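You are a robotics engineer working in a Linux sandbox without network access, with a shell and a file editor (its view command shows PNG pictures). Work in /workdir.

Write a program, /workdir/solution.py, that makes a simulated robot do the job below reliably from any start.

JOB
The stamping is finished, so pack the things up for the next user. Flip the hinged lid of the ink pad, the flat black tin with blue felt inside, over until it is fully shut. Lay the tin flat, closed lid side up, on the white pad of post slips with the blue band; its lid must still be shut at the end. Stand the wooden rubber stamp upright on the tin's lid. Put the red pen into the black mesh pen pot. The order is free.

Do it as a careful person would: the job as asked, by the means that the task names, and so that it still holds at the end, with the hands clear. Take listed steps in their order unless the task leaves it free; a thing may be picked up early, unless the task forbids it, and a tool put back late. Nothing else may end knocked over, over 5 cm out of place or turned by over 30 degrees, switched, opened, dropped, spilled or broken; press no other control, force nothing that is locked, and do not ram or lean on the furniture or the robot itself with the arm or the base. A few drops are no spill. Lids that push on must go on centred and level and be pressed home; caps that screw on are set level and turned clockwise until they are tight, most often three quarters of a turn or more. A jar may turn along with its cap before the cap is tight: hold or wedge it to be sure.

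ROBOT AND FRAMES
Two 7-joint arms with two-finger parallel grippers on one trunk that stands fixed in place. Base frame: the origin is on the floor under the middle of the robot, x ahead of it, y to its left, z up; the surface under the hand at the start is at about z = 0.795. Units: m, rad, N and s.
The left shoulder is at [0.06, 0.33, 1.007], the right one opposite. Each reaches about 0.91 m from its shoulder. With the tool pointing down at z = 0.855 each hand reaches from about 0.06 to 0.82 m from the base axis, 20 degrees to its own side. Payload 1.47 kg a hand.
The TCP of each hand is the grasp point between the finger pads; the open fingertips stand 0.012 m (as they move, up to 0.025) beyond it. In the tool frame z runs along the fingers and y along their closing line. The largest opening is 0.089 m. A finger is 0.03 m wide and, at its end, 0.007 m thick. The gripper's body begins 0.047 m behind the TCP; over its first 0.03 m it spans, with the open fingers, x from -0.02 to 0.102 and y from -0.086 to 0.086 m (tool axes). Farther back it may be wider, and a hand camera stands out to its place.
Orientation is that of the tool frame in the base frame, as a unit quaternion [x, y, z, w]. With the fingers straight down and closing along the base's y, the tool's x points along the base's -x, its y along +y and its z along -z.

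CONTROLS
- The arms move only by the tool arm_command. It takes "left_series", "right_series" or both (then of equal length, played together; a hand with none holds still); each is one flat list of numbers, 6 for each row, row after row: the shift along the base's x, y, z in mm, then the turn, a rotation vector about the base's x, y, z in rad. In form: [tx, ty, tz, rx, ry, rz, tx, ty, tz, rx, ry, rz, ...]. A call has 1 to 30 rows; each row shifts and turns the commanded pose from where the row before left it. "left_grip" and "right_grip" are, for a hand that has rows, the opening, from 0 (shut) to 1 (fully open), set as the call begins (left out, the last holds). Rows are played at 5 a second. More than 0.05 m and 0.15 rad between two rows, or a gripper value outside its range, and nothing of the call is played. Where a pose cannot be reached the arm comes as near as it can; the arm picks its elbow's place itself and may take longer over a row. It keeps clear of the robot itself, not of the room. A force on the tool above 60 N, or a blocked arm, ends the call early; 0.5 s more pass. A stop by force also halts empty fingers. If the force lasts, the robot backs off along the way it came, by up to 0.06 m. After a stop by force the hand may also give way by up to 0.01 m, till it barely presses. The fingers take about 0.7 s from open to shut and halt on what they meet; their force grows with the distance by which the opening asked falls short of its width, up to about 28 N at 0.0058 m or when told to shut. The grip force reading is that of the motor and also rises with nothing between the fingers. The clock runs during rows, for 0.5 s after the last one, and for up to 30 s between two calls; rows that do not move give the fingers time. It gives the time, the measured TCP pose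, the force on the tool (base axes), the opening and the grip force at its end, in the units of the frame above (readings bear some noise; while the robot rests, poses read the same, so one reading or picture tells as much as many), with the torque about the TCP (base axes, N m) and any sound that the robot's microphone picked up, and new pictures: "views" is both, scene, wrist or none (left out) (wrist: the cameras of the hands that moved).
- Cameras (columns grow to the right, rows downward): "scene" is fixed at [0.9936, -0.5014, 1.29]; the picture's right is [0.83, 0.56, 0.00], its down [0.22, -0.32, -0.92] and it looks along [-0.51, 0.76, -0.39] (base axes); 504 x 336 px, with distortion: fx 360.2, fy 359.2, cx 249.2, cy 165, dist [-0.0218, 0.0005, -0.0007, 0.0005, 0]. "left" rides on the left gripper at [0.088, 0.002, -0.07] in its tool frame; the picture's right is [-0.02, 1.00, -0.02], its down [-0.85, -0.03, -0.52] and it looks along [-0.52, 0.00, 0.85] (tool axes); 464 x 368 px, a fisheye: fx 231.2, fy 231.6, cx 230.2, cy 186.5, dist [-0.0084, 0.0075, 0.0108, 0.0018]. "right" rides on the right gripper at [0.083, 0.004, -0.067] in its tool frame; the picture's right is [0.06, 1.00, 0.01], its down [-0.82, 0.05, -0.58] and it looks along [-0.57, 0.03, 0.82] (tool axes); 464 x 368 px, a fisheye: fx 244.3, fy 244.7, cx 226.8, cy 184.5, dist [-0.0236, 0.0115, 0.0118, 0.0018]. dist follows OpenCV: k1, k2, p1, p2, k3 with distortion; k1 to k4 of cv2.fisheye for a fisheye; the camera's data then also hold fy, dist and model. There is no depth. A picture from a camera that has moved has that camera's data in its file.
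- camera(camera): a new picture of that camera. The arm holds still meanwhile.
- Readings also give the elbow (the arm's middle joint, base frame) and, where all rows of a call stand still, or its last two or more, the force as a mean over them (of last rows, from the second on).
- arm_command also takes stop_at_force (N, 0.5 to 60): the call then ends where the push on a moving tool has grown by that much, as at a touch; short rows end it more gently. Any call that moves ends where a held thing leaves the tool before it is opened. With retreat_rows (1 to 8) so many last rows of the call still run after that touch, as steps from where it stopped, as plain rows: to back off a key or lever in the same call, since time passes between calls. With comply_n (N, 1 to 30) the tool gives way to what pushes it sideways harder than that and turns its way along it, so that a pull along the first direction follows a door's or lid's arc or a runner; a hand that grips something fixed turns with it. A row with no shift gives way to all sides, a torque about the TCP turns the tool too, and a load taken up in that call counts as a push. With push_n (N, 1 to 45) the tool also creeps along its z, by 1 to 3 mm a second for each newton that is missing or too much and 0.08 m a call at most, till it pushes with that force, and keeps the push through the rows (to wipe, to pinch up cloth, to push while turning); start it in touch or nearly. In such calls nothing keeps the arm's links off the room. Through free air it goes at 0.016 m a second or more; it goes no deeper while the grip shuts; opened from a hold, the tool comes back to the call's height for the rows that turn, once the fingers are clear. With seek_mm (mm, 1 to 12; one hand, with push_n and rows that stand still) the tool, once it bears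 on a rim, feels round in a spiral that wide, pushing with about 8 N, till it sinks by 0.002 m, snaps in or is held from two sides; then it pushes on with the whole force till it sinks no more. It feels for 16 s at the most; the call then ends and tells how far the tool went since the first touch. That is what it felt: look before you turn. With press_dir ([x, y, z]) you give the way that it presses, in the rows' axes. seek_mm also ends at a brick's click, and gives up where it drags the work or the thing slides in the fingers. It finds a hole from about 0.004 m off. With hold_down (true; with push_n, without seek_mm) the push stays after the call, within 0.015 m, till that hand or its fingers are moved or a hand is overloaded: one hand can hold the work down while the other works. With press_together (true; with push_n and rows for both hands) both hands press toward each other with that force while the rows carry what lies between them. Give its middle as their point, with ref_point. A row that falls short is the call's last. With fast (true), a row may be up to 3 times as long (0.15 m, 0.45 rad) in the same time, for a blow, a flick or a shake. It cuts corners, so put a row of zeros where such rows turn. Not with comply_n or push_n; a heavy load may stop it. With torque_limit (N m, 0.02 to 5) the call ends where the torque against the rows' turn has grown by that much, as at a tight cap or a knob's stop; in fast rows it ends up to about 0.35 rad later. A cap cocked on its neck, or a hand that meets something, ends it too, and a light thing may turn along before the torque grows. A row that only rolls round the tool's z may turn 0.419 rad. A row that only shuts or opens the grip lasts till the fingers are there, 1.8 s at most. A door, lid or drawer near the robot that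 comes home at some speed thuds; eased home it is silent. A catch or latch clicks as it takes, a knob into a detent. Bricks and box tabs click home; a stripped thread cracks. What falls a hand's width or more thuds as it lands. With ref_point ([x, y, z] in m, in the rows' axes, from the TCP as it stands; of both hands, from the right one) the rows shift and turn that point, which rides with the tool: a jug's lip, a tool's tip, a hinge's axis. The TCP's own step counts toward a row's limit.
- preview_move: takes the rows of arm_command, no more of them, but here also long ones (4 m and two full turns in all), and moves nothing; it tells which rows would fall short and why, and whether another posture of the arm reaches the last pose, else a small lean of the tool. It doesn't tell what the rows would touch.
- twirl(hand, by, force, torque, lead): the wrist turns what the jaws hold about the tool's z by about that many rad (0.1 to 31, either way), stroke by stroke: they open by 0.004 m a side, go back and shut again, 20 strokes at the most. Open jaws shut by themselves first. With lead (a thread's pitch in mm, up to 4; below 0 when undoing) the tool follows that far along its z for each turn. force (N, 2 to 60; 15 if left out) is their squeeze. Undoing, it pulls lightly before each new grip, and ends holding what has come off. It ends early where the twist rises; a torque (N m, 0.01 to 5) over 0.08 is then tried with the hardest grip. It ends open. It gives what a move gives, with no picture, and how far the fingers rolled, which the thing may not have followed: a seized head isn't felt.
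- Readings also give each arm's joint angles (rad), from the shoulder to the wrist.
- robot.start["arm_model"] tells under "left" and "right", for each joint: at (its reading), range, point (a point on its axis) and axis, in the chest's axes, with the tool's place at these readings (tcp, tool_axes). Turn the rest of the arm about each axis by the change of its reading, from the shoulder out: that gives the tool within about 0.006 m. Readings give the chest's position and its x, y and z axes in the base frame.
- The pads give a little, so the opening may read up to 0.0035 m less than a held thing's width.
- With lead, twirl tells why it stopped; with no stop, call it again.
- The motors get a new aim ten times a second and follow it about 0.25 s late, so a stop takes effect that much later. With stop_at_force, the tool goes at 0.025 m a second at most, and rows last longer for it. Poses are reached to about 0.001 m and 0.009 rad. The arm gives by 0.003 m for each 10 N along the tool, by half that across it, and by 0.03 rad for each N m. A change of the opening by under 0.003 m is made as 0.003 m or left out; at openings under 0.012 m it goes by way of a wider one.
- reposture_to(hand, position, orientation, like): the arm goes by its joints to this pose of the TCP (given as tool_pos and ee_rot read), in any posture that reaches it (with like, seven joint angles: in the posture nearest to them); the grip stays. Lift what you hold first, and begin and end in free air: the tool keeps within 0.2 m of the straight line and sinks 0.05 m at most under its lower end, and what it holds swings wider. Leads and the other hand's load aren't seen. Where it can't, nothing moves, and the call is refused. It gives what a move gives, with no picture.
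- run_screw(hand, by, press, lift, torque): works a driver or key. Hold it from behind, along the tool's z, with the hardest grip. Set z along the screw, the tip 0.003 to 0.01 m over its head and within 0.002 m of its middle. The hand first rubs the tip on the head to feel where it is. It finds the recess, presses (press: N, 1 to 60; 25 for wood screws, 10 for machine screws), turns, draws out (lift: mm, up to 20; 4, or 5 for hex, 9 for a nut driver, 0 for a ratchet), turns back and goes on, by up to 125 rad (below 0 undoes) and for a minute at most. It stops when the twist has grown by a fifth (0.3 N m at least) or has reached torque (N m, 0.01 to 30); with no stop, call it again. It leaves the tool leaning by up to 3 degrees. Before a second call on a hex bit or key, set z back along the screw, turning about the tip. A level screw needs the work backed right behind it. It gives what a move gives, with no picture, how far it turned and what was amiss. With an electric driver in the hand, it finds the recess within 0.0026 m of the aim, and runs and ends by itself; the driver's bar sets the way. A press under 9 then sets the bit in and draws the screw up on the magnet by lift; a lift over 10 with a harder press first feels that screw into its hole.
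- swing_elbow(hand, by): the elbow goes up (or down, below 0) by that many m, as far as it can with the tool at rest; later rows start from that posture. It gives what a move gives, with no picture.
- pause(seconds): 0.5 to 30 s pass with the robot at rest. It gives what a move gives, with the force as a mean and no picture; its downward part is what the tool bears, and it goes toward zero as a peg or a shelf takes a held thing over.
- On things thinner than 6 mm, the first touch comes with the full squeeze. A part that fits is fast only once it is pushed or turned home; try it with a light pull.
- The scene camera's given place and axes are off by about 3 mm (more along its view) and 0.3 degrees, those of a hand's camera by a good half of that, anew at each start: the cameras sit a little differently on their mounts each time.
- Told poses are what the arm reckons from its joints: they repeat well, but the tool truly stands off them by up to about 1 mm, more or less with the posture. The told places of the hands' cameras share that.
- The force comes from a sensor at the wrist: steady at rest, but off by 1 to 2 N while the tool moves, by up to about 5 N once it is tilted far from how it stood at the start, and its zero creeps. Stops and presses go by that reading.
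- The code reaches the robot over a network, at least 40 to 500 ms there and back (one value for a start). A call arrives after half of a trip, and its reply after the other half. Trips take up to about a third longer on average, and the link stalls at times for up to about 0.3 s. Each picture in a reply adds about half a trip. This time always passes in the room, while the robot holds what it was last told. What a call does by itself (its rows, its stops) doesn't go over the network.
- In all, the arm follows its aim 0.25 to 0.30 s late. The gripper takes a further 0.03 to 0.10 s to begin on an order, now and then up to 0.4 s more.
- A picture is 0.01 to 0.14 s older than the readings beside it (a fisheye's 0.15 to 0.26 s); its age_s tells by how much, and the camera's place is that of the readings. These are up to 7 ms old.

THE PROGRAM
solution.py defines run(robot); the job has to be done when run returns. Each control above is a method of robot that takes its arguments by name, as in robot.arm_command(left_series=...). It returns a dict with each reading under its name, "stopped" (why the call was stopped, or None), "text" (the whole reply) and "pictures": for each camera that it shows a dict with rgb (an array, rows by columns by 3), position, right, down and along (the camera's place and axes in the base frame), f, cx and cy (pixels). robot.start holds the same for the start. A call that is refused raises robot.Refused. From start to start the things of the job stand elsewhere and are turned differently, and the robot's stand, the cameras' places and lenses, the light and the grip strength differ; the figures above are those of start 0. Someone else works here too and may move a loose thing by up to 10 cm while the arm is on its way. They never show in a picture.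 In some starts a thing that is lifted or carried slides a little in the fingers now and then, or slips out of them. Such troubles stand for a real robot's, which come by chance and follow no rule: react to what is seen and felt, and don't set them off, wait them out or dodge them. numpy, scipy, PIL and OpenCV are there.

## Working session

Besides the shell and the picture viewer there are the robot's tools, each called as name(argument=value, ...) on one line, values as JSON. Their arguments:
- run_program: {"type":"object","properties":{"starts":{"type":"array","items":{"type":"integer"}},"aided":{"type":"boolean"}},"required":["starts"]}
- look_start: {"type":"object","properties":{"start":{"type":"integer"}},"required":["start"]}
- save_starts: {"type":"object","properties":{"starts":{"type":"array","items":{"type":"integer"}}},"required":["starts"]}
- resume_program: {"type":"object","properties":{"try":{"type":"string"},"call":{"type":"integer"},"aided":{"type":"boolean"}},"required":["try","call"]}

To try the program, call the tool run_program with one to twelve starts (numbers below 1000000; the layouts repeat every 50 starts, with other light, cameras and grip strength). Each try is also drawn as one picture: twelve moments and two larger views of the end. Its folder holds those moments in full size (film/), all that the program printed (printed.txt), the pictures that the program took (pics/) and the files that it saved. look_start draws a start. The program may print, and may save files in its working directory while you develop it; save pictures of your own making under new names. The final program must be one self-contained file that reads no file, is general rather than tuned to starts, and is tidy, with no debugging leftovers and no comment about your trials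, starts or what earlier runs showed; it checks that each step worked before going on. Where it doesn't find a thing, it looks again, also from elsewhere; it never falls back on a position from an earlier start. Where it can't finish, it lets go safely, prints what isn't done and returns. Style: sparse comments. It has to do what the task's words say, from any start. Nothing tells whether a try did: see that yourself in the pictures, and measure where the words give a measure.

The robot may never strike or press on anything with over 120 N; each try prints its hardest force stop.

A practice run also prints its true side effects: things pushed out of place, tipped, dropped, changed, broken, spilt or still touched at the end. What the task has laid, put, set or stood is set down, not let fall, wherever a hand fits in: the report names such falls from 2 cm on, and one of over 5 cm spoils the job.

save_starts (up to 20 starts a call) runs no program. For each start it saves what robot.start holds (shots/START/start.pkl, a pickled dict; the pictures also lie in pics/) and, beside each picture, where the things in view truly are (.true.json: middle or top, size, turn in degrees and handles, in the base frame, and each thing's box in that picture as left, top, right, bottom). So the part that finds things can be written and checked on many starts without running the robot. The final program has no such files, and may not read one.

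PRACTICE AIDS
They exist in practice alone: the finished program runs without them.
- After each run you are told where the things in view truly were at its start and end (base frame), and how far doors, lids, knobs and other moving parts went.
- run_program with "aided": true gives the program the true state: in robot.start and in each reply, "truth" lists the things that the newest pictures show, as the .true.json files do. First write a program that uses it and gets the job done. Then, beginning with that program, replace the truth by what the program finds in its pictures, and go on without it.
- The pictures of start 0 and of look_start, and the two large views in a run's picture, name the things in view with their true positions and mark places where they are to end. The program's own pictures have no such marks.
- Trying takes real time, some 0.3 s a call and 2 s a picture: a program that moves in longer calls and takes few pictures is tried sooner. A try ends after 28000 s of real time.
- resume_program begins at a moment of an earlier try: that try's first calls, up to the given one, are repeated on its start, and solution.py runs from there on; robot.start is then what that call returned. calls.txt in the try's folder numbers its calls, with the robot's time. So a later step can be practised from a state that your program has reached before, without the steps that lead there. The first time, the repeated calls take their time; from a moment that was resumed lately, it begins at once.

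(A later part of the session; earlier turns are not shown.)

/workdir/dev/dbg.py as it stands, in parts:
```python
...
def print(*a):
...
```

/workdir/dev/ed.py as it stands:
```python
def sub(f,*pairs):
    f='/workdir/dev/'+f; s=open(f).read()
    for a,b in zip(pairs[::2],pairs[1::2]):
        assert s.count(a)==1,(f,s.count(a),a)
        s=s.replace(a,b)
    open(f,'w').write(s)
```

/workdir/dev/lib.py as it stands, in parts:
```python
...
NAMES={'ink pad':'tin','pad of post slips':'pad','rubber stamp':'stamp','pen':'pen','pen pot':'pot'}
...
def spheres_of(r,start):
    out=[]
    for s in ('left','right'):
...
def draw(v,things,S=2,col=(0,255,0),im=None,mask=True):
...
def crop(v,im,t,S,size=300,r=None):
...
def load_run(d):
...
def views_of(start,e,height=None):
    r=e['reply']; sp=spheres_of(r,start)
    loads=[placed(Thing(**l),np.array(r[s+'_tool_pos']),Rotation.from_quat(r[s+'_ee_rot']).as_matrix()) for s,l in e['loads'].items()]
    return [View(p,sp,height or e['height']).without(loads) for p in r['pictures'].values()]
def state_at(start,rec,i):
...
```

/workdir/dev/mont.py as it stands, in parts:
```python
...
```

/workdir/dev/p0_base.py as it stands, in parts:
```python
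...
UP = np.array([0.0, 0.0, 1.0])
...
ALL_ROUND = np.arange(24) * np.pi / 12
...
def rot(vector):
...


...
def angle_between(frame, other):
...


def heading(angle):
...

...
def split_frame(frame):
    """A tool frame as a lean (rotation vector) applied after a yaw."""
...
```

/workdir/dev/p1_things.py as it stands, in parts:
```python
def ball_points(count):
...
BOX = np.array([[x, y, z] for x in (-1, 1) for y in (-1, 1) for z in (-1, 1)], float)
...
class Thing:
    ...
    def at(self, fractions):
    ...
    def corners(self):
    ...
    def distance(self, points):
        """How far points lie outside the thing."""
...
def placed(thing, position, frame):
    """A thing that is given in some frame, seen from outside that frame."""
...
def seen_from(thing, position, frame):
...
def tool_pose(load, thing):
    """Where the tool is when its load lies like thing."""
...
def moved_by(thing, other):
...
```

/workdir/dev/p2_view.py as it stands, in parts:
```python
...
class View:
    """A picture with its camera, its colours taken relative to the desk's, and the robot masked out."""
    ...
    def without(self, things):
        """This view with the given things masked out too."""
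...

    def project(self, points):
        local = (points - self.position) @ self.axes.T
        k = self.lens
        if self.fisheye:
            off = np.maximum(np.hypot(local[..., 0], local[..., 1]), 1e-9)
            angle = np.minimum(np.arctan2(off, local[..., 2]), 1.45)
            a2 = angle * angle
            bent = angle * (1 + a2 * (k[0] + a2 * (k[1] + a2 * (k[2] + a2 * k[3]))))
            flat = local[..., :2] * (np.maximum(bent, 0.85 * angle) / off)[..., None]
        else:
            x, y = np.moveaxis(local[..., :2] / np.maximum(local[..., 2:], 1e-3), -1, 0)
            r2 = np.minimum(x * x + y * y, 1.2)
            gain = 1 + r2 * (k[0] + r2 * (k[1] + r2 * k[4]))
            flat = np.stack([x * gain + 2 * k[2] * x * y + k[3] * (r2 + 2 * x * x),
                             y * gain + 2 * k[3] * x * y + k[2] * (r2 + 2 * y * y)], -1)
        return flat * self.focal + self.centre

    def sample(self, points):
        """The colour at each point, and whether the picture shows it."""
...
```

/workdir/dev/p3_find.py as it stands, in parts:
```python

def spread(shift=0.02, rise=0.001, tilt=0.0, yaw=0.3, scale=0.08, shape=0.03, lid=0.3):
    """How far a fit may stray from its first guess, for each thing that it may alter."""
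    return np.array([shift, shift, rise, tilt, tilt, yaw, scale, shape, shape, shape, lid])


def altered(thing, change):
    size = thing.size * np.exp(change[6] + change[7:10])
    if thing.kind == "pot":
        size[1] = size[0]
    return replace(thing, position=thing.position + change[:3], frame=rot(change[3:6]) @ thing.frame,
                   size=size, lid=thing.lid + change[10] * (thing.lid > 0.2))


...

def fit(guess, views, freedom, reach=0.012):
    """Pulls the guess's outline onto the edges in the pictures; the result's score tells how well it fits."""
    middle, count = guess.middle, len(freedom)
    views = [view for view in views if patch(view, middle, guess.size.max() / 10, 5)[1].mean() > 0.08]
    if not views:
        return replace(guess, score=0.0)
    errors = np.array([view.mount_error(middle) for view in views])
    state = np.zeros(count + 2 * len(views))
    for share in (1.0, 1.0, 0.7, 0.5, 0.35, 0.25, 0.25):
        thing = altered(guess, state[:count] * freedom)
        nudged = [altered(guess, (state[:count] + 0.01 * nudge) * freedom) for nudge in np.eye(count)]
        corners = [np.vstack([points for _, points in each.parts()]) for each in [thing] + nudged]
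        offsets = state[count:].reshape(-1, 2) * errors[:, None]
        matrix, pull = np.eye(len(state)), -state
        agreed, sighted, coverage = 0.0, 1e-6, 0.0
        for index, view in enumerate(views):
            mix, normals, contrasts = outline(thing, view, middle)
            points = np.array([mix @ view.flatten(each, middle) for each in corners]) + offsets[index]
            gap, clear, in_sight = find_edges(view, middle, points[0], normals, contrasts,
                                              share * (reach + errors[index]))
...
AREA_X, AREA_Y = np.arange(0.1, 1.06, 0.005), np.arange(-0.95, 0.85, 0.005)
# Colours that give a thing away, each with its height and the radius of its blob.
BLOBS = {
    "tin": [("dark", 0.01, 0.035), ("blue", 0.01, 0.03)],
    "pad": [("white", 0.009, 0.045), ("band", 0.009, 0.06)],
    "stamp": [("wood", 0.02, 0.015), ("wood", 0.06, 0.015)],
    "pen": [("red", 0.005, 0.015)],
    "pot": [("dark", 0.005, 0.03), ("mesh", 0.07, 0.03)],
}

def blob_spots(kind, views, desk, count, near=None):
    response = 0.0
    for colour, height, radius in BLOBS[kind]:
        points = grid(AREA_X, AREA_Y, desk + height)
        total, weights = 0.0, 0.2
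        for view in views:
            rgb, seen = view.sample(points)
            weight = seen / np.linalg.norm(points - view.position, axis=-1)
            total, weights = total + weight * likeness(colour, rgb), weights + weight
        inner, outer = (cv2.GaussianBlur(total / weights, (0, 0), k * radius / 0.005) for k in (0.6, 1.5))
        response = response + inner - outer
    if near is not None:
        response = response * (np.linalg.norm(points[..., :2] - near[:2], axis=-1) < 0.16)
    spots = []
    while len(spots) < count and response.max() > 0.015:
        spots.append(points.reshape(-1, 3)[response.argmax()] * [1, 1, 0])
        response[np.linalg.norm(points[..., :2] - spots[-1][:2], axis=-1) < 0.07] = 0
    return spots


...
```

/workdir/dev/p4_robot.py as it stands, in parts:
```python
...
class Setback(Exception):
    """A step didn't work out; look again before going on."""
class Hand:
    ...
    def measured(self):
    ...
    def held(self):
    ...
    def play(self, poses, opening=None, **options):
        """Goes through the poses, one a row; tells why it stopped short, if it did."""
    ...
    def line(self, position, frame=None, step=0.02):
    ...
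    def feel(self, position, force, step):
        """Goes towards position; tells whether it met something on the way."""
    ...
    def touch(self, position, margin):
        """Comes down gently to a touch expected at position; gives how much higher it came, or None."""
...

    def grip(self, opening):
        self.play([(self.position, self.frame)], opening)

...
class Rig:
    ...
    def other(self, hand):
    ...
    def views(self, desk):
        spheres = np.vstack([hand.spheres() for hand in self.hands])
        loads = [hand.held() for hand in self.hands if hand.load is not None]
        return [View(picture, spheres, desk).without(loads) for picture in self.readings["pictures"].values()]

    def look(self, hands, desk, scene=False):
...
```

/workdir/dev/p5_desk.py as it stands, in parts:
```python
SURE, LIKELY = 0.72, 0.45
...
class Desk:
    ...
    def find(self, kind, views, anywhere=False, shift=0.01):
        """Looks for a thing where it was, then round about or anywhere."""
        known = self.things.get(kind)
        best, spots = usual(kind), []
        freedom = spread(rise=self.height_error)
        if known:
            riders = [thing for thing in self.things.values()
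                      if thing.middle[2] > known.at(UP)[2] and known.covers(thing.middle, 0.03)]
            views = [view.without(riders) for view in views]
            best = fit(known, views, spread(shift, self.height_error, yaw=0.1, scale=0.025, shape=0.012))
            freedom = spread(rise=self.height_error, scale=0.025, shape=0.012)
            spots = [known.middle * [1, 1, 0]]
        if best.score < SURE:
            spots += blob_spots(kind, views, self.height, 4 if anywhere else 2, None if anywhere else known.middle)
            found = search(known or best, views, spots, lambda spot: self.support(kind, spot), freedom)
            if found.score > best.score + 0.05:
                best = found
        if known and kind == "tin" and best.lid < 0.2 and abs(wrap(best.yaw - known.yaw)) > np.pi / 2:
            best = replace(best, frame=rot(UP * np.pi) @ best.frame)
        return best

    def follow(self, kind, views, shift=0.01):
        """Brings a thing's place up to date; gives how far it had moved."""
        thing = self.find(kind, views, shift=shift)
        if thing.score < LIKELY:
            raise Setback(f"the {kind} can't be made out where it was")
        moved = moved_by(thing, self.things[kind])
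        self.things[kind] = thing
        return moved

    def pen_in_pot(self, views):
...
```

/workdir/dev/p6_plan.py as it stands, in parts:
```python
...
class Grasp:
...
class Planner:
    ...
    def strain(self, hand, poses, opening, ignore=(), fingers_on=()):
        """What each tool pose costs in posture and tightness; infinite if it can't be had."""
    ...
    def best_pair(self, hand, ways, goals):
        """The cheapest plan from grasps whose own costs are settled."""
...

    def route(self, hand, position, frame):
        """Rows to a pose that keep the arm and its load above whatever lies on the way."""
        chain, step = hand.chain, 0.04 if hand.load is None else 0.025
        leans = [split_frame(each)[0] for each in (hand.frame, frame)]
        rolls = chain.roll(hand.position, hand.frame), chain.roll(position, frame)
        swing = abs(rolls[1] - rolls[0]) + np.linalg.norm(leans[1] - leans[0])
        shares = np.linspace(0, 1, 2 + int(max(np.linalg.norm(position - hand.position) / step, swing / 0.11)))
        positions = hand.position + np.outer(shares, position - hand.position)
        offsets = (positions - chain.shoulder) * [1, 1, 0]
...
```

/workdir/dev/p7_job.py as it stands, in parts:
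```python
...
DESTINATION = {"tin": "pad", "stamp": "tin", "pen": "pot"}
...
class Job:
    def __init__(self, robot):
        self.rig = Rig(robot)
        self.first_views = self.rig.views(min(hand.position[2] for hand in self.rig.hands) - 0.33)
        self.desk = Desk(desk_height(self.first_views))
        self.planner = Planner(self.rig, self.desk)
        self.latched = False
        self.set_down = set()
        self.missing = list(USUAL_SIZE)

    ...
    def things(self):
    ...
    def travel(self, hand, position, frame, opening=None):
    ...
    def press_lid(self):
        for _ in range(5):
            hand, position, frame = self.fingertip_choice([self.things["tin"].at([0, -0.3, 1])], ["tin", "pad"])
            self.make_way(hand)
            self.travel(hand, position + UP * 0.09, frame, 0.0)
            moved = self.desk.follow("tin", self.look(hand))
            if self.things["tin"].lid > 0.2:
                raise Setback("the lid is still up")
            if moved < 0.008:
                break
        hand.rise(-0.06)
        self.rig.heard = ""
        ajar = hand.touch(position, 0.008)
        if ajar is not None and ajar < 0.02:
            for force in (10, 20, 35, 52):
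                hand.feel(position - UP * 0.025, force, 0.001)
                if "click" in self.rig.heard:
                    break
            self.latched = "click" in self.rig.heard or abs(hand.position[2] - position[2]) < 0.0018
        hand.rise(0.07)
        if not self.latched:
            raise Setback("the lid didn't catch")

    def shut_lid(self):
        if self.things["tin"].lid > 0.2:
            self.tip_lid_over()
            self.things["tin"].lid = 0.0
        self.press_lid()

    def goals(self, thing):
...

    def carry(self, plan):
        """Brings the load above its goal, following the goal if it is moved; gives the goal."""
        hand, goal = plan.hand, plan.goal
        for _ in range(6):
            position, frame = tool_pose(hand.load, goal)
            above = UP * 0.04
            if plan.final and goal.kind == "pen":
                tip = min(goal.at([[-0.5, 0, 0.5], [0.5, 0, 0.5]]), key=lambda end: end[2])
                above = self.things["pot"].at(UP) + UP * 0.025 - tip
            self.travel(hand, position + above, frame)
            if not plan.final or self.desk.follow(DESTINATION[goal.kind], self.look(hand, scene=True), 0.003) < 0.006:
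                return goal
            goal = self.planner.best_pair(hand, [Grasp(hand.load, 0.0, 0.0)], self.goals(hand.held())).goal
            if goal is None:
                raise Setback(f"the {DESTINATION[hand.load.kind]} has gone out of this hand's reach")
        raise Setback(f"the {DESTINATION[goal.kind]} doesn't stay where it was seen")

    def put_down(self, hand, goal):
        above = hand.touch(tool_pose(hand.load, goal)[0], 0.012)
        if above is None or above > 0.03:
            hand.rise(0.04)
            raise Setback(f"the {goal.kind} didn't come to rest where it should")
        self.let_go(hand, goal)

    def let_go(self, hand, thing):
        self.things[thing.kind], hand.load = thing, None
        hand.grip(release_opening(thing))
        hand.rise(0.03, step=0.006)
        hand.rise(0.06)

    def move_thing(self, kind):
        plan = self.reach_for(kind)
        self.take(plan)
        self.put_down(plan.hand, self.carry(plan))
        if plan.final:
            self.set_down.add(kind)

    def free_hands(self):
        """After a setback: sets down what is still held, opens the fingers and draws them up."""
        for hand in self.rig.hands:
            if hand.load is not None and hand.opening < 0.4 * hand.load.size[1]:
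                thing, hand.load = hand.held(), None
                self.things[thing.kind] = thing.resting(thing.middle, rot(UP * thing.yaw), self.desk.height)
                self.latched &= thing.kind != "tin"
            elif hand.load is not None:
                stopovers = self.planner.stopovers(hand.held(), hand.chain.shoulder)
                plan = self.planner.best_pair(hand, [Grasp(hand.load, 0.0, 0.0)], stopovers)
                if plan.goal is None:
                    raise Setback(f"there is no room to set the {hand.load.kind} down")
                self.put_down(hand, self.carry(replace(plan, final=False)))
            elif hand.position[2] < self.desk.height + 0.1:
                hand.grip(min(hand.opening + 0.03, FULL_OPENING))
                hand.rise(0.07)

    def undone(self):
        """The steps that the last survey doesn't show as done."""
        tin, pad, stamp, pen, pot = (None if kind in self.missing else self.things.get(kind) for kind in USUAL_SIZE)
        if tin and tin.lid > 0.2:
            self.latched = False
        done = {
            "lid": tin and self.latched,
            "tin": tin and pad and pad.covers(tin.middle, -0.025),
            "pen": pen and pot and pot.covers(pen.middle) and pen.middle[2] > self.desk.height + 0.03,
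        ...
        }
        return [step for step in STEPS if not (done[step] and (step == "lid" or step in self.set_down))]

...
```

```bash
cd /workdir/dev; python3 - <<'E'
from ed import sub
sub('p3_find.py','''# Colours that give a thing away, each with its height and the radius of its blob.
BLOBS = {
    "tin": [("dark", 0.01, 0.035), ("blue", 0.01, 0.03)],
    "pad": [("white", 0.009, 0.045), ("band", 0.009, 0.06)],
    "stamp": [("wood", 0.02, 0.015), ("wood", 0.06, 0.015)],
    "pen": [("red", 0.005, 0.015)],
    "pot": [("dark", 0.005, 0.03), ("mesh", 0.07, 0.03)],
}''','''# Colours that give a thing away, each with its height, the radius of its blob and how much it may count.
BLOBS = {
    "tin": [("dark", 0.01, 0.035, 1.0), ("blue", 0.01, 0.03, 1.0)],
    "pad": [("white", 0.009, 0.045, 0.25), ("band", 0.009, 0.06, 0.03)],
    "stamp": [("wood", 0.02, 0.015, 1.0), ("wood", 0.06, 0.015, 1.0)],
    "pen": [("red", 0.005, 0.015, 1.0)],
    "pot": [("dark", 0.005, 0.03, 1.0), ("mesh", 0.07, 0.03, 1.0)],
}''','''    for colour, height, radius in BLOBS[kind]:''','''    for colour, height, radius, most in BLOBS[kind]:''',
'''        response = response + inner - outer
''','''        response = response + np.minimum(inner - outer, most)
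''',
'''def spread(shift=0.02, rise=0.001, tilt=0.0, yaw=0.3, scale=0.08, shape=0.03, lid=0.3):''','''def spread(shift=0.02, rise=0.001, tilt=0.0, yaw=0.3, scale=0.08, shape=0.03, lid=0.3):''',
'''def altered(thing, change):
    size = thing.size * np.exp(change[6] + change[7:10])
    if thing.kind == "pot":
        size[1] = size[0]
    return replace(thing, position=thing.position + change[:3], frame=rot(change[3:6]) @ thing.frame,
                   size=size, lid=thing.lid + change[10] * (thing.lid > 0.2))
''','''def altered(thing, change, pivot):
    size, turn = thing.size * np.exp(change[6] + change[7:10]), rot(change[3:6])
    if thing.kind == "pot":
        size[1] = size[0]
    return replace(thing, position=pivot + turn @ (thing.position - pivot) + change[:3], frame=turn @ thing.frame,
                   size=size, lid=thing.lid + change[10] * (thing.lid > 0.2))
''',
'''def fit(guess, views, freedom, reach=0.012):''','''def fit(guess, views, freedom, reach=0.012, pivot=None):''',
'''    middle, count = guess.middle, len(freedom)
''','''    middle, count = guess.middle, len(freedom)
    pivot = guess.position if pivot is None else pivot
''',
'''        thing = altered(guess, state[:count] * freedom)
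        nudged = [altered(guess, (state[:count] + 0.01 * nudge) * freedom) for nudge in np.eye(count)]
''','''        thing = altered(guess, state[:count] * freedom, pivot)
        nudged = [altered(guess, (state[:count] + 0.01 * nudge) * freedom, pivot) for nudge in np.eye(count)]
''','''    thing = altered(guess, state[:count] * freedom)
''','''    thing = altered(guess, state[:count] * freedom, pivot)
''')
open('p3_find.py','a').write('''

def fit_load(load, views):
    """The best fit of a thing that may have slid or swung between the fingers; all in the tool's frame."""
    wobble = 0.04 if load.kind == "stamp" else 0.01
    freedom = np.array([0.004, 0.0005, 0.003, wobble, 0.1, wobble, 0.01, 0.01, 0.01, 0.01, 0.0])
    best = replace(load, score=0.0)
    for swing in (0.0, 0.15, -0.15, 0.3, -0.3, 0.5, -0.5, 0.7, -0.7):
        found = fit(placed(load, np.zeros(3), rot([0, swing, 0])), views, freedom, pivot=np.zeros(3))
        if found.score > best.score + 0.1 * bool(swing):
            best = found
    return best
''')
sub('p2_view.py','''    def project(self, points):''','''    def seen_from(self, position, frame):
        view = copy.copy(self)
        view.position, view.axes = (self.position - position) @ frame, self.axes @ frame
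        return view

    def project(self, points):''')
E
cd ..; cat > dev/t7.py <<'E'
exec(open('dev/lib.py').read())
ims=[]
for d in sorted(sum([glob.glob('runs/'+a) for a in sys.argv[1:]],[])):
    start,rec=load_run(d)
    for e in rec:
        for s,l in e['loads'].items():
            r=e['reply']; pose=np.array(r[s+'_tool_pos']),Rotation.from_quat(r[s+'_ee_rot']).as_matrix(); L=Thing(**l); h=placed(L,*pose)
            T=[t for t in r['truth'] if NAMES.get(t['name'])==h.kind]; t=min(T,key=lambda t:np.linalg.norm(h.middle-t['centre']))
            V=[View(p,spheres_of(r,start),e['height']) for p in r['pictures'].values()]
            f=placed(fit_load(L,[v.seen_from(*pose) for v in V]),*pose)
            g=lambda h:f"{((h.middle-t['centre'])*1000).round()} foot {round((h.corners()[:,2].min()-t['foot_top_z'][0])*1000)} tilt {np.degrees(np.arcsin(abs(h.frame[2,0])) if h.kind=='pen' else np.arccos(min(1,h.frame[2,2]))):.0f}"
            print(d[5:],e['n'],h.kind,g(h),'->',g(f),f'sc {f.score:.2f} moved {moved_by(f,h)*1000:.0f}','true tilt',t['tilt'])
            if h.kind=='pen': ims.append(np.vstack([crop(v,draw(v,[f],3,im=draw(v,[h],3,(255,0,0))),f,3,size=260) for v in V]))
cv2.imwrite('view/a.png',np.hstack(ims[:5]))
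E
python3 dev/t7.py '00[67]*'
```

```text
006_start1 42 tin [0. 1. 1.] foot 1 tilt 0 -> [-0. -0.  2.] foot 2 tilt 0 sc 0.87 moved 2 true tilt 0
006_start1 66 pen [-0.  1. -1.] foot 0 tilt 78 -> [ 23. -22.  25.] foot 37 tilt 54 sc 0.42 moved 97 true tilt 79
006_start1 88 stamp [2. 4. 4.] foot 2 tilt 0 -> [2. 4. 4.] foot 0 tilt 3 sc 0.80 moved 3 true tilt 0
007_start0 41 tin [-3. -0.  2.] foot 1 tilt 0 -> [-1. -1.  4.] foot 4 tilt 0 sc 1.00 moved 3 true tilt 0
007_start0 66 pen [-1.  0. -4.] foot -2 tilt 78 -> [-0.  0. -4.] foot -3 tilt 78 sc 0.86 moved 1 true tilt 78
007_start0 88 stamp [-2.  1.  4.] foot 1 tilt 0 -> [-2. -0.  2.] foot -1 tilt 2 sc 0.89 moved 3 true tilt 1
007_start3 63 tin [-1. -2.  3.] foot 6 tilt 0 -> [-1. -2.  3.] foot 2 tilt 4 sc 1.00 moved 4 true tilt 3
007_start3 89 tin [-2. -3.  7.] foot 10 tilt 0 -> [-2. -3.  3.] foot 4 tilt 4 sc 0.99 moved 7 true tilt 4
007_start3 114 pen [-1. -0. -4.] foot 0 tilt 78 -> [-2. -0. -3.] foot 1 tilt 77 sc 0.90 moved 3 true tilt 78
007_start3 139 tin [-3. -2.  1.] foot 0 tilt 0 -> [-2. -1.  2.] foot 2 tilt 0 sc 1.00 moved 2 true tilt 0
007_start3 164 tin [-1. -3.  5.] foot 7 tilt 0 -> [-1. -3.  3.] foot 3 tilt 2 sc 0.98 moved 4 true tilt 2
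007_start3 189 tin [-2. -2.  0.] foot 0 tilt 0 -> [-1. -1.  2.] foot 2 tilt 1 sc 1.00 moved 3 true tilt 1
007_start4 41 tin [ 0. -2.  1.] foot 0 tilt 0 -> [-0. -1.  3.] foot 2 tilt 0 sc 0.92 moved 2 true tilt 0
007_start4 65 pen [ 1. -0.  3.] foot 10 tilt 70 -> [ 0. -0.  4.] foot 11 tilt 70 sc 0.84 moved 2 true tilt 70
007_start4 86 stamp [-1.  3.  3.] foot 1 tilt 0 -> [-1.  3.  3.] foot 0 tilt 2 sc 0.99 moved 2 true tilt 0
007_start7 41 tin [-2. -0.  1.] foot 1 tilt 0 -> [-1. -1.  1.] foot 1 tilt 0 sc 0.97 moved 1 true tilt 0
007_start7 66 pen [ 0. -1. -6.] foot -1 tilt 79 -> [ 3. -0. -4.] foot 1 tilt 78 sc 0.85 moved 3 true tilt 83
007_start7 88 stamp [0. 0. 1.] foot 0 tilt 0 -> [1. 0. 0.] foot -2 tilt 1 sc 0.84 moved 1 true tilt 0
```

View /workdir/view/a.png

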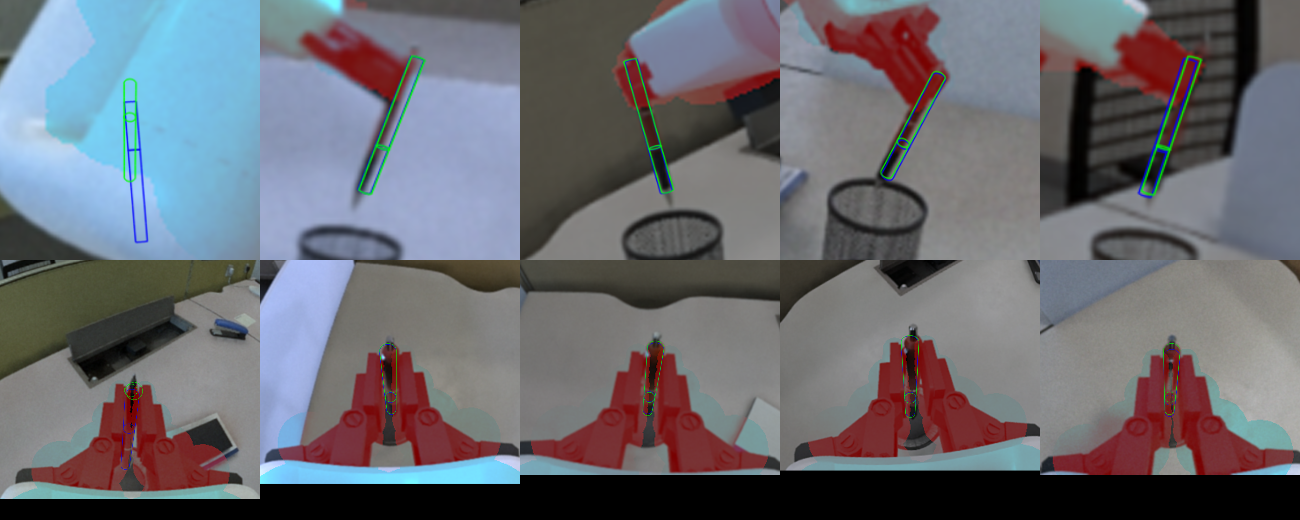

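```bash
cd /workdir/dev; python3 - <<'E'
from ed import sub
sub('p4_robot.py','''        loads = [hand.held() for hand in self.hands if hand.load is not None]
        return [View(picture, spheres, desk).without(loads) for picture in self.readings["pictures"].values()]
''','''        return [View(picture, spheres, desk) for picture in self.readings["pictures"].values()]
''')
sub('p5_desk.py','''    def follow(self, kind, views, shift=0.01):
        """Brings a thing's place up to date; gives how far it had moved."""
        thing = self.find(kind, views, shift=shift)
        if thing.score < LIKELY:
            raise Setback(f"the {kind} can't be made out where it was")
        moved = moved_by(thing, self.things[kind])
        self.things[kind] = thing
        return moved
''','''    def update(self, thing):
        """Takes over a thing's new place; gives how far it had moved."""
        if thing.score < LIKELY:
            raise Setback(f"the {thing.kind} can't be made out where it was")
        moved = moved_by(thing, self.things[thing.kind])
        self.things[thing.kind] = thing
        return moved

    def follow(self, kind, views):
        return self.update(self.find(kind, views))
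''','''4 if anywhere else 2''','''6 if anywhere else 3''')
sub('p6_plan.py','''    def route(self, hand, position, frame):''','''    def vantage(self, hand, view, thing):
        """A nearby pose from which the hand's camera sees a thing past the fingers and the load."""
        view = view.seen_from(hand.position, hand.frame)
        lean = split_frame(hand.frame)[0]
        poses = [(hand.position + heading(yaw) * away + UP * higher, rot(-upright * lean) @ hand.frame)
                 for yaw, away, higher, upright in product(ALL_ROUND[::2], (0.07, 0.13, 0.2), (0.02, 0.08), (0, 0.5))]
        costs = self.strain(hand, poses, hand.opening)
        points = thing.at(ball_points(40) * 0.6 + UP * 0.5)
        for index, (position, frame) in enumerate(poses):
            load = placed(hand.load, position, frame)
            body = load.at(np.vstack([BOX * 0.5, ball_points(20) * 0.5]) + UP * 0.5)
            if min(other.distance(body).min() for other in self.desk.things.values()) < 0.025:
                costs[index] = np.inf
            costs[index] += 8 * (1 - view.sample((points - position) @ frame)[1].mean())
            costs[index] += 5 * np.linalg.norm(position - hand.position) + angle_between(frame, hand.frame)
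        if costs.min() == np.inf:
            raise Setback(f"the {hand.side} hand can't get a view of the {thing.kind}")
        return poses[costs.argmin()]

    def route(self, hand, position, frame):''')
s=open('p7_job.py').read()
a=s.index('    def carry(self, plan):'); b=s.index('    def put_down(')
s=s[:a]+'''    def check_load(self, hand, views):
        """Sees how the load lies in the fingers; gives how far it had slid."""
        load = fit_load(hand.load, [view.seen_from(*hand.measured()) for view in views])
        slid = moved_by(load, hand.load)
        if load.score < SURE or slid < 0.004:
            return 0.0
        hand.load = replace(load, size=hand.load.size)
        return slid

    def hover(self, hand, goal):
        position, frame = tool_pose(hand.load, goal)
        if goal.kind != "pen" or goal.upright:
            return position + UP * 0.04, frame
        tip = min(goal.at([[-0.5, 0, 0.5], [0.5, 0, 0.5]]), key=lambda end: end[2])
        return position + self.things["pot"].at(UP) + UP * 0.025 - tip, frame

    def carry(self, hand, goal):
        """Brings the load above its destination, allowing for whatever has moved meanwhile; gives the goal."""
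        base, confirmed = DESTINATION[goal.kind], False
        for _ in range(8):
            self.travel(hand, *self.hover(hand, goal))
            views = self.look(hand, scene=True)
            slid = self.check_load(hand, views)
            views = [view.without([hand.held()]) for view in views]
            found = self.desk.find(base, views, shift=0.003)
            if found.score >= SURE or confirmed:
                moved = self.desk.update(found) if found.score >= SURE else 0.0
                if moved < 0.006 and not slid:
                    return goal
            else:
                own = next(view for view in views if view.fisheye)
                self.travel(hand, *self.planner.vantage(hand, own, self.things[base]))
                self.desk.follow(base, [view.without([hand.held()]) for view in self.look(hand, scene=True)])
            confirmed = True
            goal = self.planner.best_pair(hand, [Grasp(hand.load, 0.0, 0.0)], self.goals(hand.held())).goal
            if goal is None:
                raise Setback(f"the {base} has gone out of this hand's reach")
        raise Setback(f"the {base} doesn't stay where it was seen")

'''+s[b:]
open('p7_job.py','w').write(s)
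sub('p7_job.py','''        self.put_down(plan.hand, self.carry(plan))
        if plan.final:
            self.set_down.add(kind)
''','''        if plan.final:
            self.put_down(plan.hand, self.carry(plan.hand, plan.goal))
            self.set_down.add(kind)
        else:
            self.put_aside(plan.hand, plan.goal)
''','''    def let_go(self''','''    def put_aside(self, hand, goal):
        self.travel(hand, *self.hover(hand, goal))
        self.put_down(hand, goal)

    def let_go(self''','''                self.put_down(hand, self.carry(replace(plan, final=False)))''','''                self.put_aside(hand, plan.goal)''',
'''        self.rig.heard = ""
        ajar = hand.touch(position, 0.008)
        if ajar is not None and ajar < 0.02:
            for force in (10, 20, 35, 52):
                hand.feel(position - UP * 0.025, force, 0.001)
                if "click" in self.rig.heard:
                    break
            self.latched = "click" in self.rig.heard or abs(hand.position[2] - position[2]) < 0.0018
''','''        ajar = hand.touch(position, 0.008)
        if ajar is not None and ajar < 0.02:
            for force in (8, 16, 28, 46):
                hand.press(force)
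                if "click" in self.rig.heard:
                    self.catch_force = force
                if force >= self.catch_force:
                    break
            self.latched = "click" in self.rig.heard or abs(hand.position[2] - position[2]) < 0.0022
''','''    def shut_lid(self):
''','''    def shut_lid(self):
        self.rig.heard = ""
''','''        self.latched = False
        self.set_down''','''        self.latched = False
        self.catch_force = np.inf
        self.set_down''',
'''(step == "lid" or step in self.set_down)''','''step in {"lid", "pen", *self.set_down}''')
sub('p4_robot.py','''    def grip(self, opening):''','''    def press(self, force):
        """Pushes down on what the fingers touch, as far as the arm gives under that force."""
        self.play(self.line(self.position - UP * (0.006 + 0.0009 * force), step=0.0016), stop_at_force=force)

    def grip(self, opening):''')
sub('lib.py','''    return [View(p,sp,height or e['height']).without(loads) for p in r['pictures'].values()]''','''    return [View(p,sp,height or e['height']).without(loads) for p in r['pictures'].values()]''')
E
cd ..; sh dev/build.sh; python3 dev/t3.py 2>&1 | awk -F'|' '{print $1,$2,$3}' | cut -c1-110
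```

```text
1598 solution.py
 0 dz   3 0.5s   tin 0.99 d  2 y -0 s -2 l -0   pad 0.99 d  3 y -0 s  1 
 1 dz   8 0.5s   tin 1.00 d  3 y  1 s -2 l  0   pad 0.99 d  2 y -0 s  0 
 2 dz   1 0.5s   tin 1.00 d  4 y  0 s -0 l  0   pad 0.91 d  5 y  0 s  1 
 3 dz   6 0.5s   tin 0.94 d  4 y  0 s -0 l -1   pad 0.99 d  3 y -0 s  0 
 4 dz   8 0.5s   tin 0.98 d  2 y  0 s -1 l -1   pad 0.98 d  1 y -0 s -1 
 5 dz   5 0.5s   tin 1.00 d  1 y -0 s -3 l  2   pad 0.99 d  1 y -0 s -0 
 6 dz   4 0.5s   tin 1.00 d  2 y -0 s -1 l  1   pad 0.89 d  2 y -0 s -0 
 7 dz   3 0.5s   tin 0.89 d  3 y  0 s -2 l -1   pad 0.96 d  3 y -0 s -0 
 8 dz  -2 0.5s   tin 0.99 d  5 y  0 s -1 l  1   pad 0.98 d  1 y  0 s  0 
 9 dz   3 0.5s   tin 0.99 d  5 y  1 s -1 l -0   pad 0.91 d  1 y  0 s  0 
10 dz   1 0.5s   tin 0.99 d  0 y  0 s -2 l  1   pad 0.97 d  0 y -0 s -1 
11 dz   7 0.6s   tin 1.00 d  4 y  0 s -1 l -1   pad 0.57 d  1 y -1 s  0 
12 dz   3 0.5s   tin 0.98 d  2 y -0 s -1 l  1   pad 0.89 d  2 y  1 s -1 
13 dz   3 0.5s   tin 0.95 d  4 y  0 s -2 l -0   pad 0.91 d  3 y  0 s -1 
14 dz   1 0.5s   tin 0.99 d  2 y -0 s -1 l -1   pad 0.99 d  1 y -0 s -1 
15 dz   1 0.5s   tin 0.93 d  4 y  1 s  0 l -1   pad 0.82 d  2 y  0 s  1 
16 dz   7 0.5s   tin 1.00 d  1 y  0 s -1 l  1   pad 0.99 d  5 y -0 s  0 
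17 dz   9 0.5s   tin 0.97 d  4 y -0 s -2 l -1   pad 0.99 d  8 y  0 s -0 
18 dz  -1 0.5s   tin 1.00 d  3 y  0 s -1 l  0   pad 0.96 d  4 y  0 s -1 
19 dz   8 0.5s   tin 1.00 d  4 y  0 s -2 l -0   pad 0.99 d  1 y -0 s -0 
20 dz   2 0.5s   tin 0.95 d  4 y  0 s -1 l -1   pad 0.96 d  2 y  0 s  0 
21 dz  13 0.5s   tin 1.00 d  1 y -0 s -3 l  2   pad 0.99 d  5 y  0 s -1 
22 dz   8 0.5s   tin 0.99 d  2 y -0 s -0 l -1   pad 0.98 d  2 y -0 s -0 
23 dz   7 0.5s   tin 0.93 d  5 y -1 s -1 l  2   pad 0.94 d  1 y  0 s  0 
24 dz   1 0.5s   tin 1.00 d  3 y -0 s -1 l -0   pad 0.97 d  1 y -0 s  1 
25 dz   8 0.5s   tin 0.91 d 10 y -0 s -2 l -1   pad 0.96 d  2 y -0 s  0 
26 dz  11 0.5s   tin 0.97 d  3 y -1 s -2 l -0   pad 0.99 d  1 y -0 s -1 
27 dz   6 0.5s   tin 0.99 d  4 y  0 s -2 l -0   pad 0.98 d  4 y  0 s -0 
28 dz   3 0.5s   tin 1.00 d  2 y -0 s -2 l  0   pad 0.49 d  2 y  0 s -0 
29 dz  -1 0.5s   tin 0.98 d  2 y  1 s -1 l -0   pad 0.97 d  2 y -0 s -0 
30 dz   5 0.4s   tin 1.00 d  4 y -0 s -1 l  1   pad 0.98 d  3 y  0 s  0 
31 dz   1 0.5s   tin 1.00 d  4 y -0 s -1 l -1   pad 0.98 d  2 y -0 s  1 
32 dz   7 0.5s   tin 0.98 d  4 y -0 s -1 l  1   pad 0.95 d  5 y -0 s -0 
33 dz   5 0.5s   tin 0.96 d  6 y  0 s -2 l -0   pad 0.99 d 10 y -0 s -1 
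34 dz   5 0.5s   tin 1.00 d  9 y -0 s -1 l  1   pad 0.97 d  4 y -0 s  1 
35 dz  10 0.5s   tin 0.98 d  3 y  0 s -2 l  1   pad 0.00 d759 y-95 s-17 
50 dz   7 0.5s   tin 0.99 d  3 y  0 s -1 l  0   pad 0.99 d  2 y -0 s  0 
51 dz   2 0.5s   tin 1.00 d  4 y  0 s -2 l  0   pad 0.94 d  2 y -0 s -0 
52 dz  13 0.4s   tin 1.00 d  4 y -0 s -2 l  1   pad 0.96 d  9 y  0 s -2 
53 dz   2 0.5s   tin 0.64 d505 y 28 s  2 l-94   pad 0.91 d  4 y -0 s -0 
```

run_program(starts=[2,3,5,6,8,9,10,11,12,13], aided=true)

```text
start 2: the program ran to its end; ended at 335 s after 146 calls; force stops 0; side effects: none; picture: runs/008_start2/film.png
truly, at the start (base frame, m): ink pad lid middle [0.496, -0.458, 0.854], turned to 74.4 degrees (shut 0.0, open 179.0); ink pad middle [0.502, -0.493, 0.814], turned 10.0 degrees; pad of post slips middle [0.707, -0.145, 0.812], turned -55.0 degrees; rubber stamp middle [0.442, -0.212, 0.848], turned 113.0 degrees; pen middle [0.613, 0.035, 0.813], turned -105.0 degrees; pen pot middle [0.625, 0.268, 0.863], turned 121.0 degrees
truly, at the end (base frame, m): ink pad lid middle [0.706, -0.143, 0.831], turned to -0.0 degrees (shut 0.0, open 179.0); ink pad middle [0.706, -0.143, 0.824], turned 125.0 degrees; pad of post slips middle [0.707, -0.145, 0.812], turned -55.0 degrees; rubber stamp middle [0.704, -0.145, 0.874], turned -55.0 degrees; pen middle [0.623, 0.29, 0.887], turned -90.0 degrees; pen pot middle [0.625, 0.268, 0.863], turned 121.0 degrees
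truly, parts that move: ink pad lid turns from 0 (shut) to 179 (open) degrees: 74.4 at the start, -0 to 74.4 on the way, -0 at the end; stapler arm turns from 0 (shut) to 9 (open) degrees: -0 at the start, -0 to -0 on the way, -0 at the end; cable flap turns from 0 (shut) to 105 (open) degrees: 82.7 at the start, 82.7 to 82.7 on the way, 82.7 at the end
[84] Setback: the pot doesn't stay where it was seen.

start 3: the program ran to its end; ended at 227 s after 104 calls; force stops 0; side effects: none; picture: runs/008_start3/film.png
truly, at the start (base frame, m): ink pad lid middle [0.835, -0.18, 0.769], turned to 93.5 degrees (shut 0.0, open 179.0); ink pad middle [0.791, -0.171, 0.733], turned -103.0 degrees; pad of post slips middle [0.771, 0.087, 0.73], turned 57.0 degrees; rubber stamp middle [0.462, -0.015, 0.764], turned 44.0 degrees; pen middle [0.56, 0.288, 0.731], turned -91.0 degrees; pen pot middle [0.821, 0.32, 0.774], turned -39.0 degrees
truly, at the end (base frame, m): ink pad lid middle [0.775, 0.088, 0.748], turned to -0.0 degrees (shut 0.0, open 179.0); ink pad middle [0.775, 0.088, 0.741], turned -123.0 degrees; pad of post slips middle [0.771, 0.087, 0.73], turned 57.0 degrees; rubber stamp middle [0.775, 0.089, 0.787], turned -33.0 degrees; pen middle [0.825, 0.319, 0.788], turned 174.0 degrees; pen pot middle [0.821, 0.32, 0.774], turned -39.0 degrees
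truly, parts that move: ink pad lid turns from 0 (shut) to 179 (open) degrees: 93.5 at the start, -0 to 93.5 on the way, -0 at the end; cable flap turns from 0 (shut) to 105 (open) degrees: 103.9 at the start, 103.9 to 103.9 on the way, 103.9 at the end; stapler arm turns from 0 (shut) to 9 (open) degrees: -0 at the start, -0 to -0 on the way, -0 at the end

start 5: the program ran to its end; ended at 224 s after 99 calls; force stops 0; side effects: none; picture: runs/008_start5/film.png
truly, at the start (base frame, m): ink pad lid middle [0.428, -0.29, 0.77], turned to 80.0 degrees (shut 0.0, open 179.0); ink pad middle [0.444, -0.322, 0.734], turned 27.0 degrees; pad of post slips middle [0.537, -0.125, 0.732], turned -178.0 degrees; rubber stamp middle [0.382, -0.165, 0.765], turned -127.0 degrees; pen middle [0.39, 0.016, 0.732], turned -37.0 degrees; pen pot middle [0.711, 0.103, 0.776], turned 129.0 degrees; stapler arm middle [0.674, -0.52, 0.766], turned to -0.0 degrees (shut 0.0, open 9.0); stapler middle [0.675, -0.518, 0.743], turned -97.0 degrees; pen middle [0.494, -0.702, 0.732], turned -13.0 degrees
truly, at the end (base frame, m): ink pad lid middle [0.538, -0.121, 0.749], turned to -0.0 degrees (shut 0.0, open 179.0); ink pad middle [0.538, -0.121, 0.743], turned 2.0 degrees; pad of post slips middle [0.537, -0.125, 0.732], turned -178.0 degrees; rubber stamp middle [0.538, -0.119, 0.788], turned -175.0 degrees; pen middle [0.716, 0.107, 0.788], turned -140.0 degrees; pen pot middle [0.712, 0.103, 0.776], turned 129.0 degrees; stapler arm middle [0.674, -0.52, 0.766], turned to -0.0 degrees (shut 0.0, open 9.0); stapler middle [0.675, -0.518, 0.743], turned -97.0 degrees
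truly, parts that move: ink pad lid turns from 0 (shut) to 179 (open) degrees: 80 at the start, -0 to 80 on the way, -0 at the end; stapler arm turns from 0 (shut) to 9 (open) degrees: -0 at the start, -0 to -0 on the way, -0 at the end; cable flap turns from 0 (shut) to 105 (open) degrees: 94.1 at the start, 94.1 to 94.1 on the way, 94.1 at the end

start 6: the program ran to its end; ended at 279 s after 107 calls; force stops 0; side effects: none; picture: runs/008_start6/film.png
truly, at the start (base frame, m): ink pad lid middle [0.649, -0.123, 0.723], turned to 93.7 degrees (shut 0.0, open 179.0); ink pad middle [0.61, -0.14, 0.689], turned -65.0 degrees; pad of post slips middle [0.491, 0.225, 0.687], turned 106.0 degrees; rubber stamp middle [0.576, 0.029, 0.718], turned -158.0 degrees; pen middle [0.753, 0.254, 0.687], turned 134.0 degrees; pen pot middle [0.506, 0.375, 0.729], turned -101.0 degrees
truly, at the end (base frame, m): ink pad lid middle [0.494, 0.226, 0.704], turned to -0.0 degrees (shut 0.0, open 179.0); ink pad middle [0.494, 0.226, 0.697], turned 105.0 degrees; pad of post slips middle [0.491, 0.225, 0.687], turned 106.0 degrees; rubber stamp middle [0.576, 0.029, 0.718], turned -158.0 degrees; pen middle [0.492, 0.389, 0.749], turned 137.0 degrees; pen pot middle [0.506, 0.375, 0.729], turned -101.0 degrees
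truly, parts that move: ink pad lid turns from 0 (shut) to 179 (open) degrees: 93.7 at the start, -0 to 93.7 on the way, -0 at the end; stapler arm turns from 0 (shut) to 9 (open) degrees: -0 at the start, -0 to -0 on the way, -0 at the end; cable flap turns from 0 (shut) to 105 (open) degrees: 92.5 at the start, 92.5 to 92.5 on the way, 92.5 at the end
[107] Not done: laying the ink pad on the post slips.
[107] Not done: standing the stamp on the ink pad.

start 8: the program ran to its end; ended at 424 s after 168 calls; force stops 0; side effects: none; picture: runs/008_start8/film.png
truly, at the start (base frame, m): ink pad lid middle [0.575, -0.596, 0.82], turned to 90.5 degrees (shut 0.0, open 179.0); ink pad middle [0.56, -0.553, 0.781], turned -161.0 degrees; pad of post slips middle [0.468, -0.165, 0.778], turned -36.0 degrees; rubber stamp middle [0.435, -0.293, 0.814], turned -170.0 degrees; pen middle [0.432, 0.024, 0.779], turned -87.0 degrees; pen pot middle [0.712, 0.06, 0.823], turned -177.0 degrees
truly, at the end (base frame, m): ink pad lid middle [0.473, -0.164, 0.798], turned to -0.0 degrees (shut 0.0, open 179.0); ink pad middle [0.473, -0.164, 0.79], turned 145.0 degrees; pad of post slips middle [0.469, -0.165, 0.778], turned -35.0 degrees; rubber stamp middle [0.473, -0.167, 0.84], turned 113.0 degrees; pen middle [0.714, 0.067, 0.837], turned -138.0 degrees; pen pot middle [0.713, 0.06, 0.823], turned -177.0 degrees
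truly, parts that move: ink pad lid turns from 0 (shut) to 179 (open) degrees: 90.5 at the start, -0 to 90.5 on the way, -0 at the end; stapler arm turns from 0 (shut) to 9 (open) degrees: -0 at the start, -0 to -0 on the way, -0 at the end
[34] Setback: the tin can't be made out where it was.
[99] Setback: the stamp slipped out of the fingers.
[111] Setback: the fingers came down on something at the stamp.
[125] Setback: the fingers came down on something at the stamp.
[139] Setback: the fingers came down on something at the stamp.

start 9: the program ran to its end; ended at 312 s after 135 calls; force stops 0; side effects: none; picture: runs/008_start9/film.png
truly, at the start (base frame, m): ink pad lid middle [0.565, -0.313, 0.757], turned to 83.9 degrees (shut 0.0, open 179.0); ink pad middle [0.546, -0.346, 0.721], turned -30.0 degrees; pad of post slips middle [0.586, 0.108, 0.719], turned 69.0 degrees; rubber stamp middle [0.498, 0.158, 0.752], turned -95.0 degrees; pen middle [0.606, 0.397, 0.719], turned 148.0 degrees; pen pot middle [0.83, 0.075, 0.762], turned 86.0 degrees
truly, at the end (base frame, m): ink pad lid middle [0.588, 0.111, 0.737], turned to -0.0 degrees (shut 0.0, open 179.0); ink pad middle [0.588, 0.111, 0.73], turned -21.0 degrees; pad of post slips middle [0.586, 0.108, 0.719], turned 69.0 degrees; rubber stamp middle [0.587, 0.115, 0.775], turned -21.0 degrees; pen middle [0.841, 0.062, 0.782], turned 136.0 degrees; pen pot middle [0.83, 0.075, 0.762], turned 86.0 degrees
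truly, parts that move: ink pad lid turns from 0 (shut) to 179 (open) degrees: 83.9 at the start, -0 to 83.9 on the way, -0 at the end; stapler arm turns from 0 (shut) to 9 (open) degrees: -0 at the start, -0 to -0 on the way, -0 at the end; cable flap turns from 0 (shut) to 105 (open) degrees: 89.1 at the start, 89.1 to 89.1 on the way, 89.1 at the end
[70] Setback: the pen slipped out of the fingers.
[87] Setback: the pen slipped out of the fingers.

start 10: the program ran to its end; ended at 217 s after 90 calls; force stops 0; side effects: none; picture: runs/008_start10/film.png
truly, at the start (base frame, m): ink pad lid middle [0.543, -0.248, 0.764], turned to 80.0 degrees (shut 0.0, open 179.0); ink pad middle [0.515, -0.27, 0.728], turned -52.0 degrees; pad of post slips middle [0.749, 0.123, 0.725], turned -145.0 degrees; rubber stamp middle [0.49, 0.104, 0.758], turned 83.0 degrees; pen middle [0.603, 0.181, 0.726], turned 94.0 degrees; pen pot middle [0.877, 0.377, 0.768], turned -16.0 degrees
truly, at the end (base frame, m): ink pad lid middle [0.749, 0.127, 0.743], turned to -0.0 degrees (shut 0.0, open 179.0); ink pad middle [0.749, 0.127, 0.736], turned 35.0 degrees; pad of post slips middle [0.749, 0.123, 0.725], turned -145.0 degrees; rubber stamp middle [0.748, 0.126, 0.782], turned -146.0 degrees; pen middle [0.603, 0.181, 0.726], turned 94.0 degrees; pen pot middle [0.877, 0.377, 0.768], turned -16.0 degrees; stapler arm middle [0.796, -0.43, 0.76], turned to -0.0 degrees (shut 0.0, open 9.0); stapler middle [0.796, -0.428, 0.736], turned -100.0 degrees
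truly, parts that move: ink pad lid turns from 0 (shut) to 179 (open) degrees: 80 at the start, -0 to 80 on the way, -0 at the end; stapler arm turns from 0 (shut) to 9 (open) degrees: -0 at the start, -0 to -0 on the way, -0 at the end; cable flap turns from 0 (shut) to 105 (open) degrees: 92.2 at the start, 92.2 to 92.2 on the way, 92.2 at the end
[50] Setback: no hand can take the pen to its place.
[53] Setback: no hand can take the pen to its place.
[78] Setback: no hand can take the pen to its place.
[81] Setback: no hand can take the pen to its place.
[84] Setback: no hand can take the pen to its place.
[87] Setback: no hand can take the pen to its place.
[90] Not done: putting the pen into the pot.

start 11: the program ran to its end; ended at 235 s after 98 calls; force stops 0; side effects: none; picture: runs/008_start11/film.png
truly, at the start (base frame, m): ink pad lid middle [0.521, -0.06, 0.761], turned to 94.2 degrees (shut 0.0, open 179.0); ink pad middle [0.564, -0.048, 0.726], turned 106.0 degrees; pad of post slips middle [0.865, 0.026, 0.723], turned 99.0 degrees; rubber stamp middle [0.641, 0.153, 0.757], turned -102.0 degrees; pen middle [0.574, 0.346, 0.724], turned -47.0 degrees; pen pot middle [0.704, 0.482, 0.769], turned -113.0 degrees
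truly, at the end (base frame, m): ink pad lid middle [0.866, 0.025, 0.741], turned to -0.0 degrees (shut 0.0, open 179.0); ink pad middle [0.866, 0.025, 0.734], turned 158.0 degrees; pad of post slips middle [0.865, 0.026, 0.723], turned 99.0 degrees; rubber stamp middle [0.868, 0.028, 0.78], turned 158.0 degrees; pen middle [0.709, 0.481, 0.783], turned -160.0 degrees; pen pot middle [0.703, 0.481, 0.769], turned -113.0 degrees; stapler arm middle [0.747, -0.42, 0.759], turned to -0.0 degrees (shut 0.0, open 9.0); stapler middle [0.748, -0.419, 0.734], turned -152.0 degrees
truly, parts that move: ink pad lid turns from 0 (shut) to 179 (open) degrees: 94.2 at the start, -0 to 94.2 on the way, -0 at the end; stapler arm turns from 0 (shut) to 9 (open) degrees: -0 at the start, -0 to -0 on the way, -0 at the end; cable flap turns from 0 (shut) to 105 (open) degrees: 102.2 at the start, 102.2 to 102.2 on the way, 102.2 at the end

start 12: the program ran to its end; ended at 221 s after 98 calls; force stops 0; side effects: none; picture: runs/008_start12/film.png
truly, at the start (base frame, m): ink pad lid middle [0.642, 0.058, 0.749], turned to 70.8 degrees (shut 0.0, open 179.0); ink pad middle [0.642, 0.029, 0.714], turned 1.0 degrees; pad of post slips middle [0.857, -0.058, 0.712], turned -43.0 degrees; rubber stamp middle [0.482, 0.01, 0.744], turned -90.0 degrees; pen middle [0.583, 0.412, 0.713], turned 9.0 degrees; pen pot middle [0.705, 0.181, 0.757], turned -85.0 degrees
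truly, at the end (base frame, m): ink pad lid middle [0.858, -0.056, 0.729], turned to -0.0 degrees (shut 0.0, open 179.0); ink pad middle [0.858, -0.056, 0.722], turned 33.0 degrees; pad of post slips middle [0.857, -0.058, 0.712], turned -43.0 degrees; rubber stamp middle [0.859, -0.057, 0.767], turned -117.0 degrees; pen middle [0.701, 0.178, 0.771], turned 68.0 degrees; pen pot middle [0.705, 0.181, 0.757], turned -85.0 degrees; stapler arm middle [0.755, -0.366, 0.743], turned to -0.0 degrees (shut 0.0, open 9.0); stapler middle [0.755, -0.365, 0.721], turned -91.0 degrees
truly, parts that move: ink pad lid turns from 0 (shut) to 179 (open) degrees: 70.8 at the start, -0 to 70.8 on the way, -0 at the end; stapler arm turns from 0 (shut) to 9 (open) degrees: -0 at the start, -0 to -0 on the way, -0 at the end; cable flap turns from 0 (shut) to 105 (open) degrees: 71.3 at the start, 71.3 to 71.3 on the way, 71.3 at the end

start 13: the program ran to its end; ended at 221 s after 99 calls; force stops 0; side effects: none; picture: runs/008_start13/film.png
truly, at the start (base frame, m): ink pad lid middle [0.447, -0.299, 0.82], turned to 80.0 degrees (shut 0.0, open 179.0); ink pad middle [0.482, -0.315, 0.78], turned 65.0 degrees; pad of post slips middle [0.838, -0.141, 0.778], turned -59.0 degrees; rubber stamp middle [0.607, -0.061, 0.813], turned 52.0 degrees; pen middle [0.608, 0.298, 0.778], turned -73.0 degrees; pen pot middle [0.758, 0.213, 0.824], turned -73.0 degrees
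truly, at the end (base frame, m): ink pad lid middle [0.839, -0.139, 0.797], turned to -0.0 degrees (shut 0.0, open 179.0); ink pad middle [0.839, -0.139, 0.79], turned 31.0 degrees; pad of post slips middle [0.838, -0.141, 0.778], turned -59.0 degrees; rubber stamp middle [0.843, -0.134, 0.839], turned 30.0 degrees; pen middle [0.764, 0.213, 0.837], turned 167.0 degrees; pen pot middle [0.759, 0.213, 0.824], turned -73.0 degrees
truly, parts that move: ink pad lid turns from 0 (shut) to 179 (open) degrees: 80 at the start, -0 to 80 on the way, -0 at the end; stapler arm turns from 0 (shut) to 9 (open) degrees: -0 at the start, -0 to -0 on the way, -0 at the end; cable flap turns from 0 (shut) to 105 (open) degrees: 79.1 at the start, 79.1 to 79.1 on the way, 79.1 at the end
```

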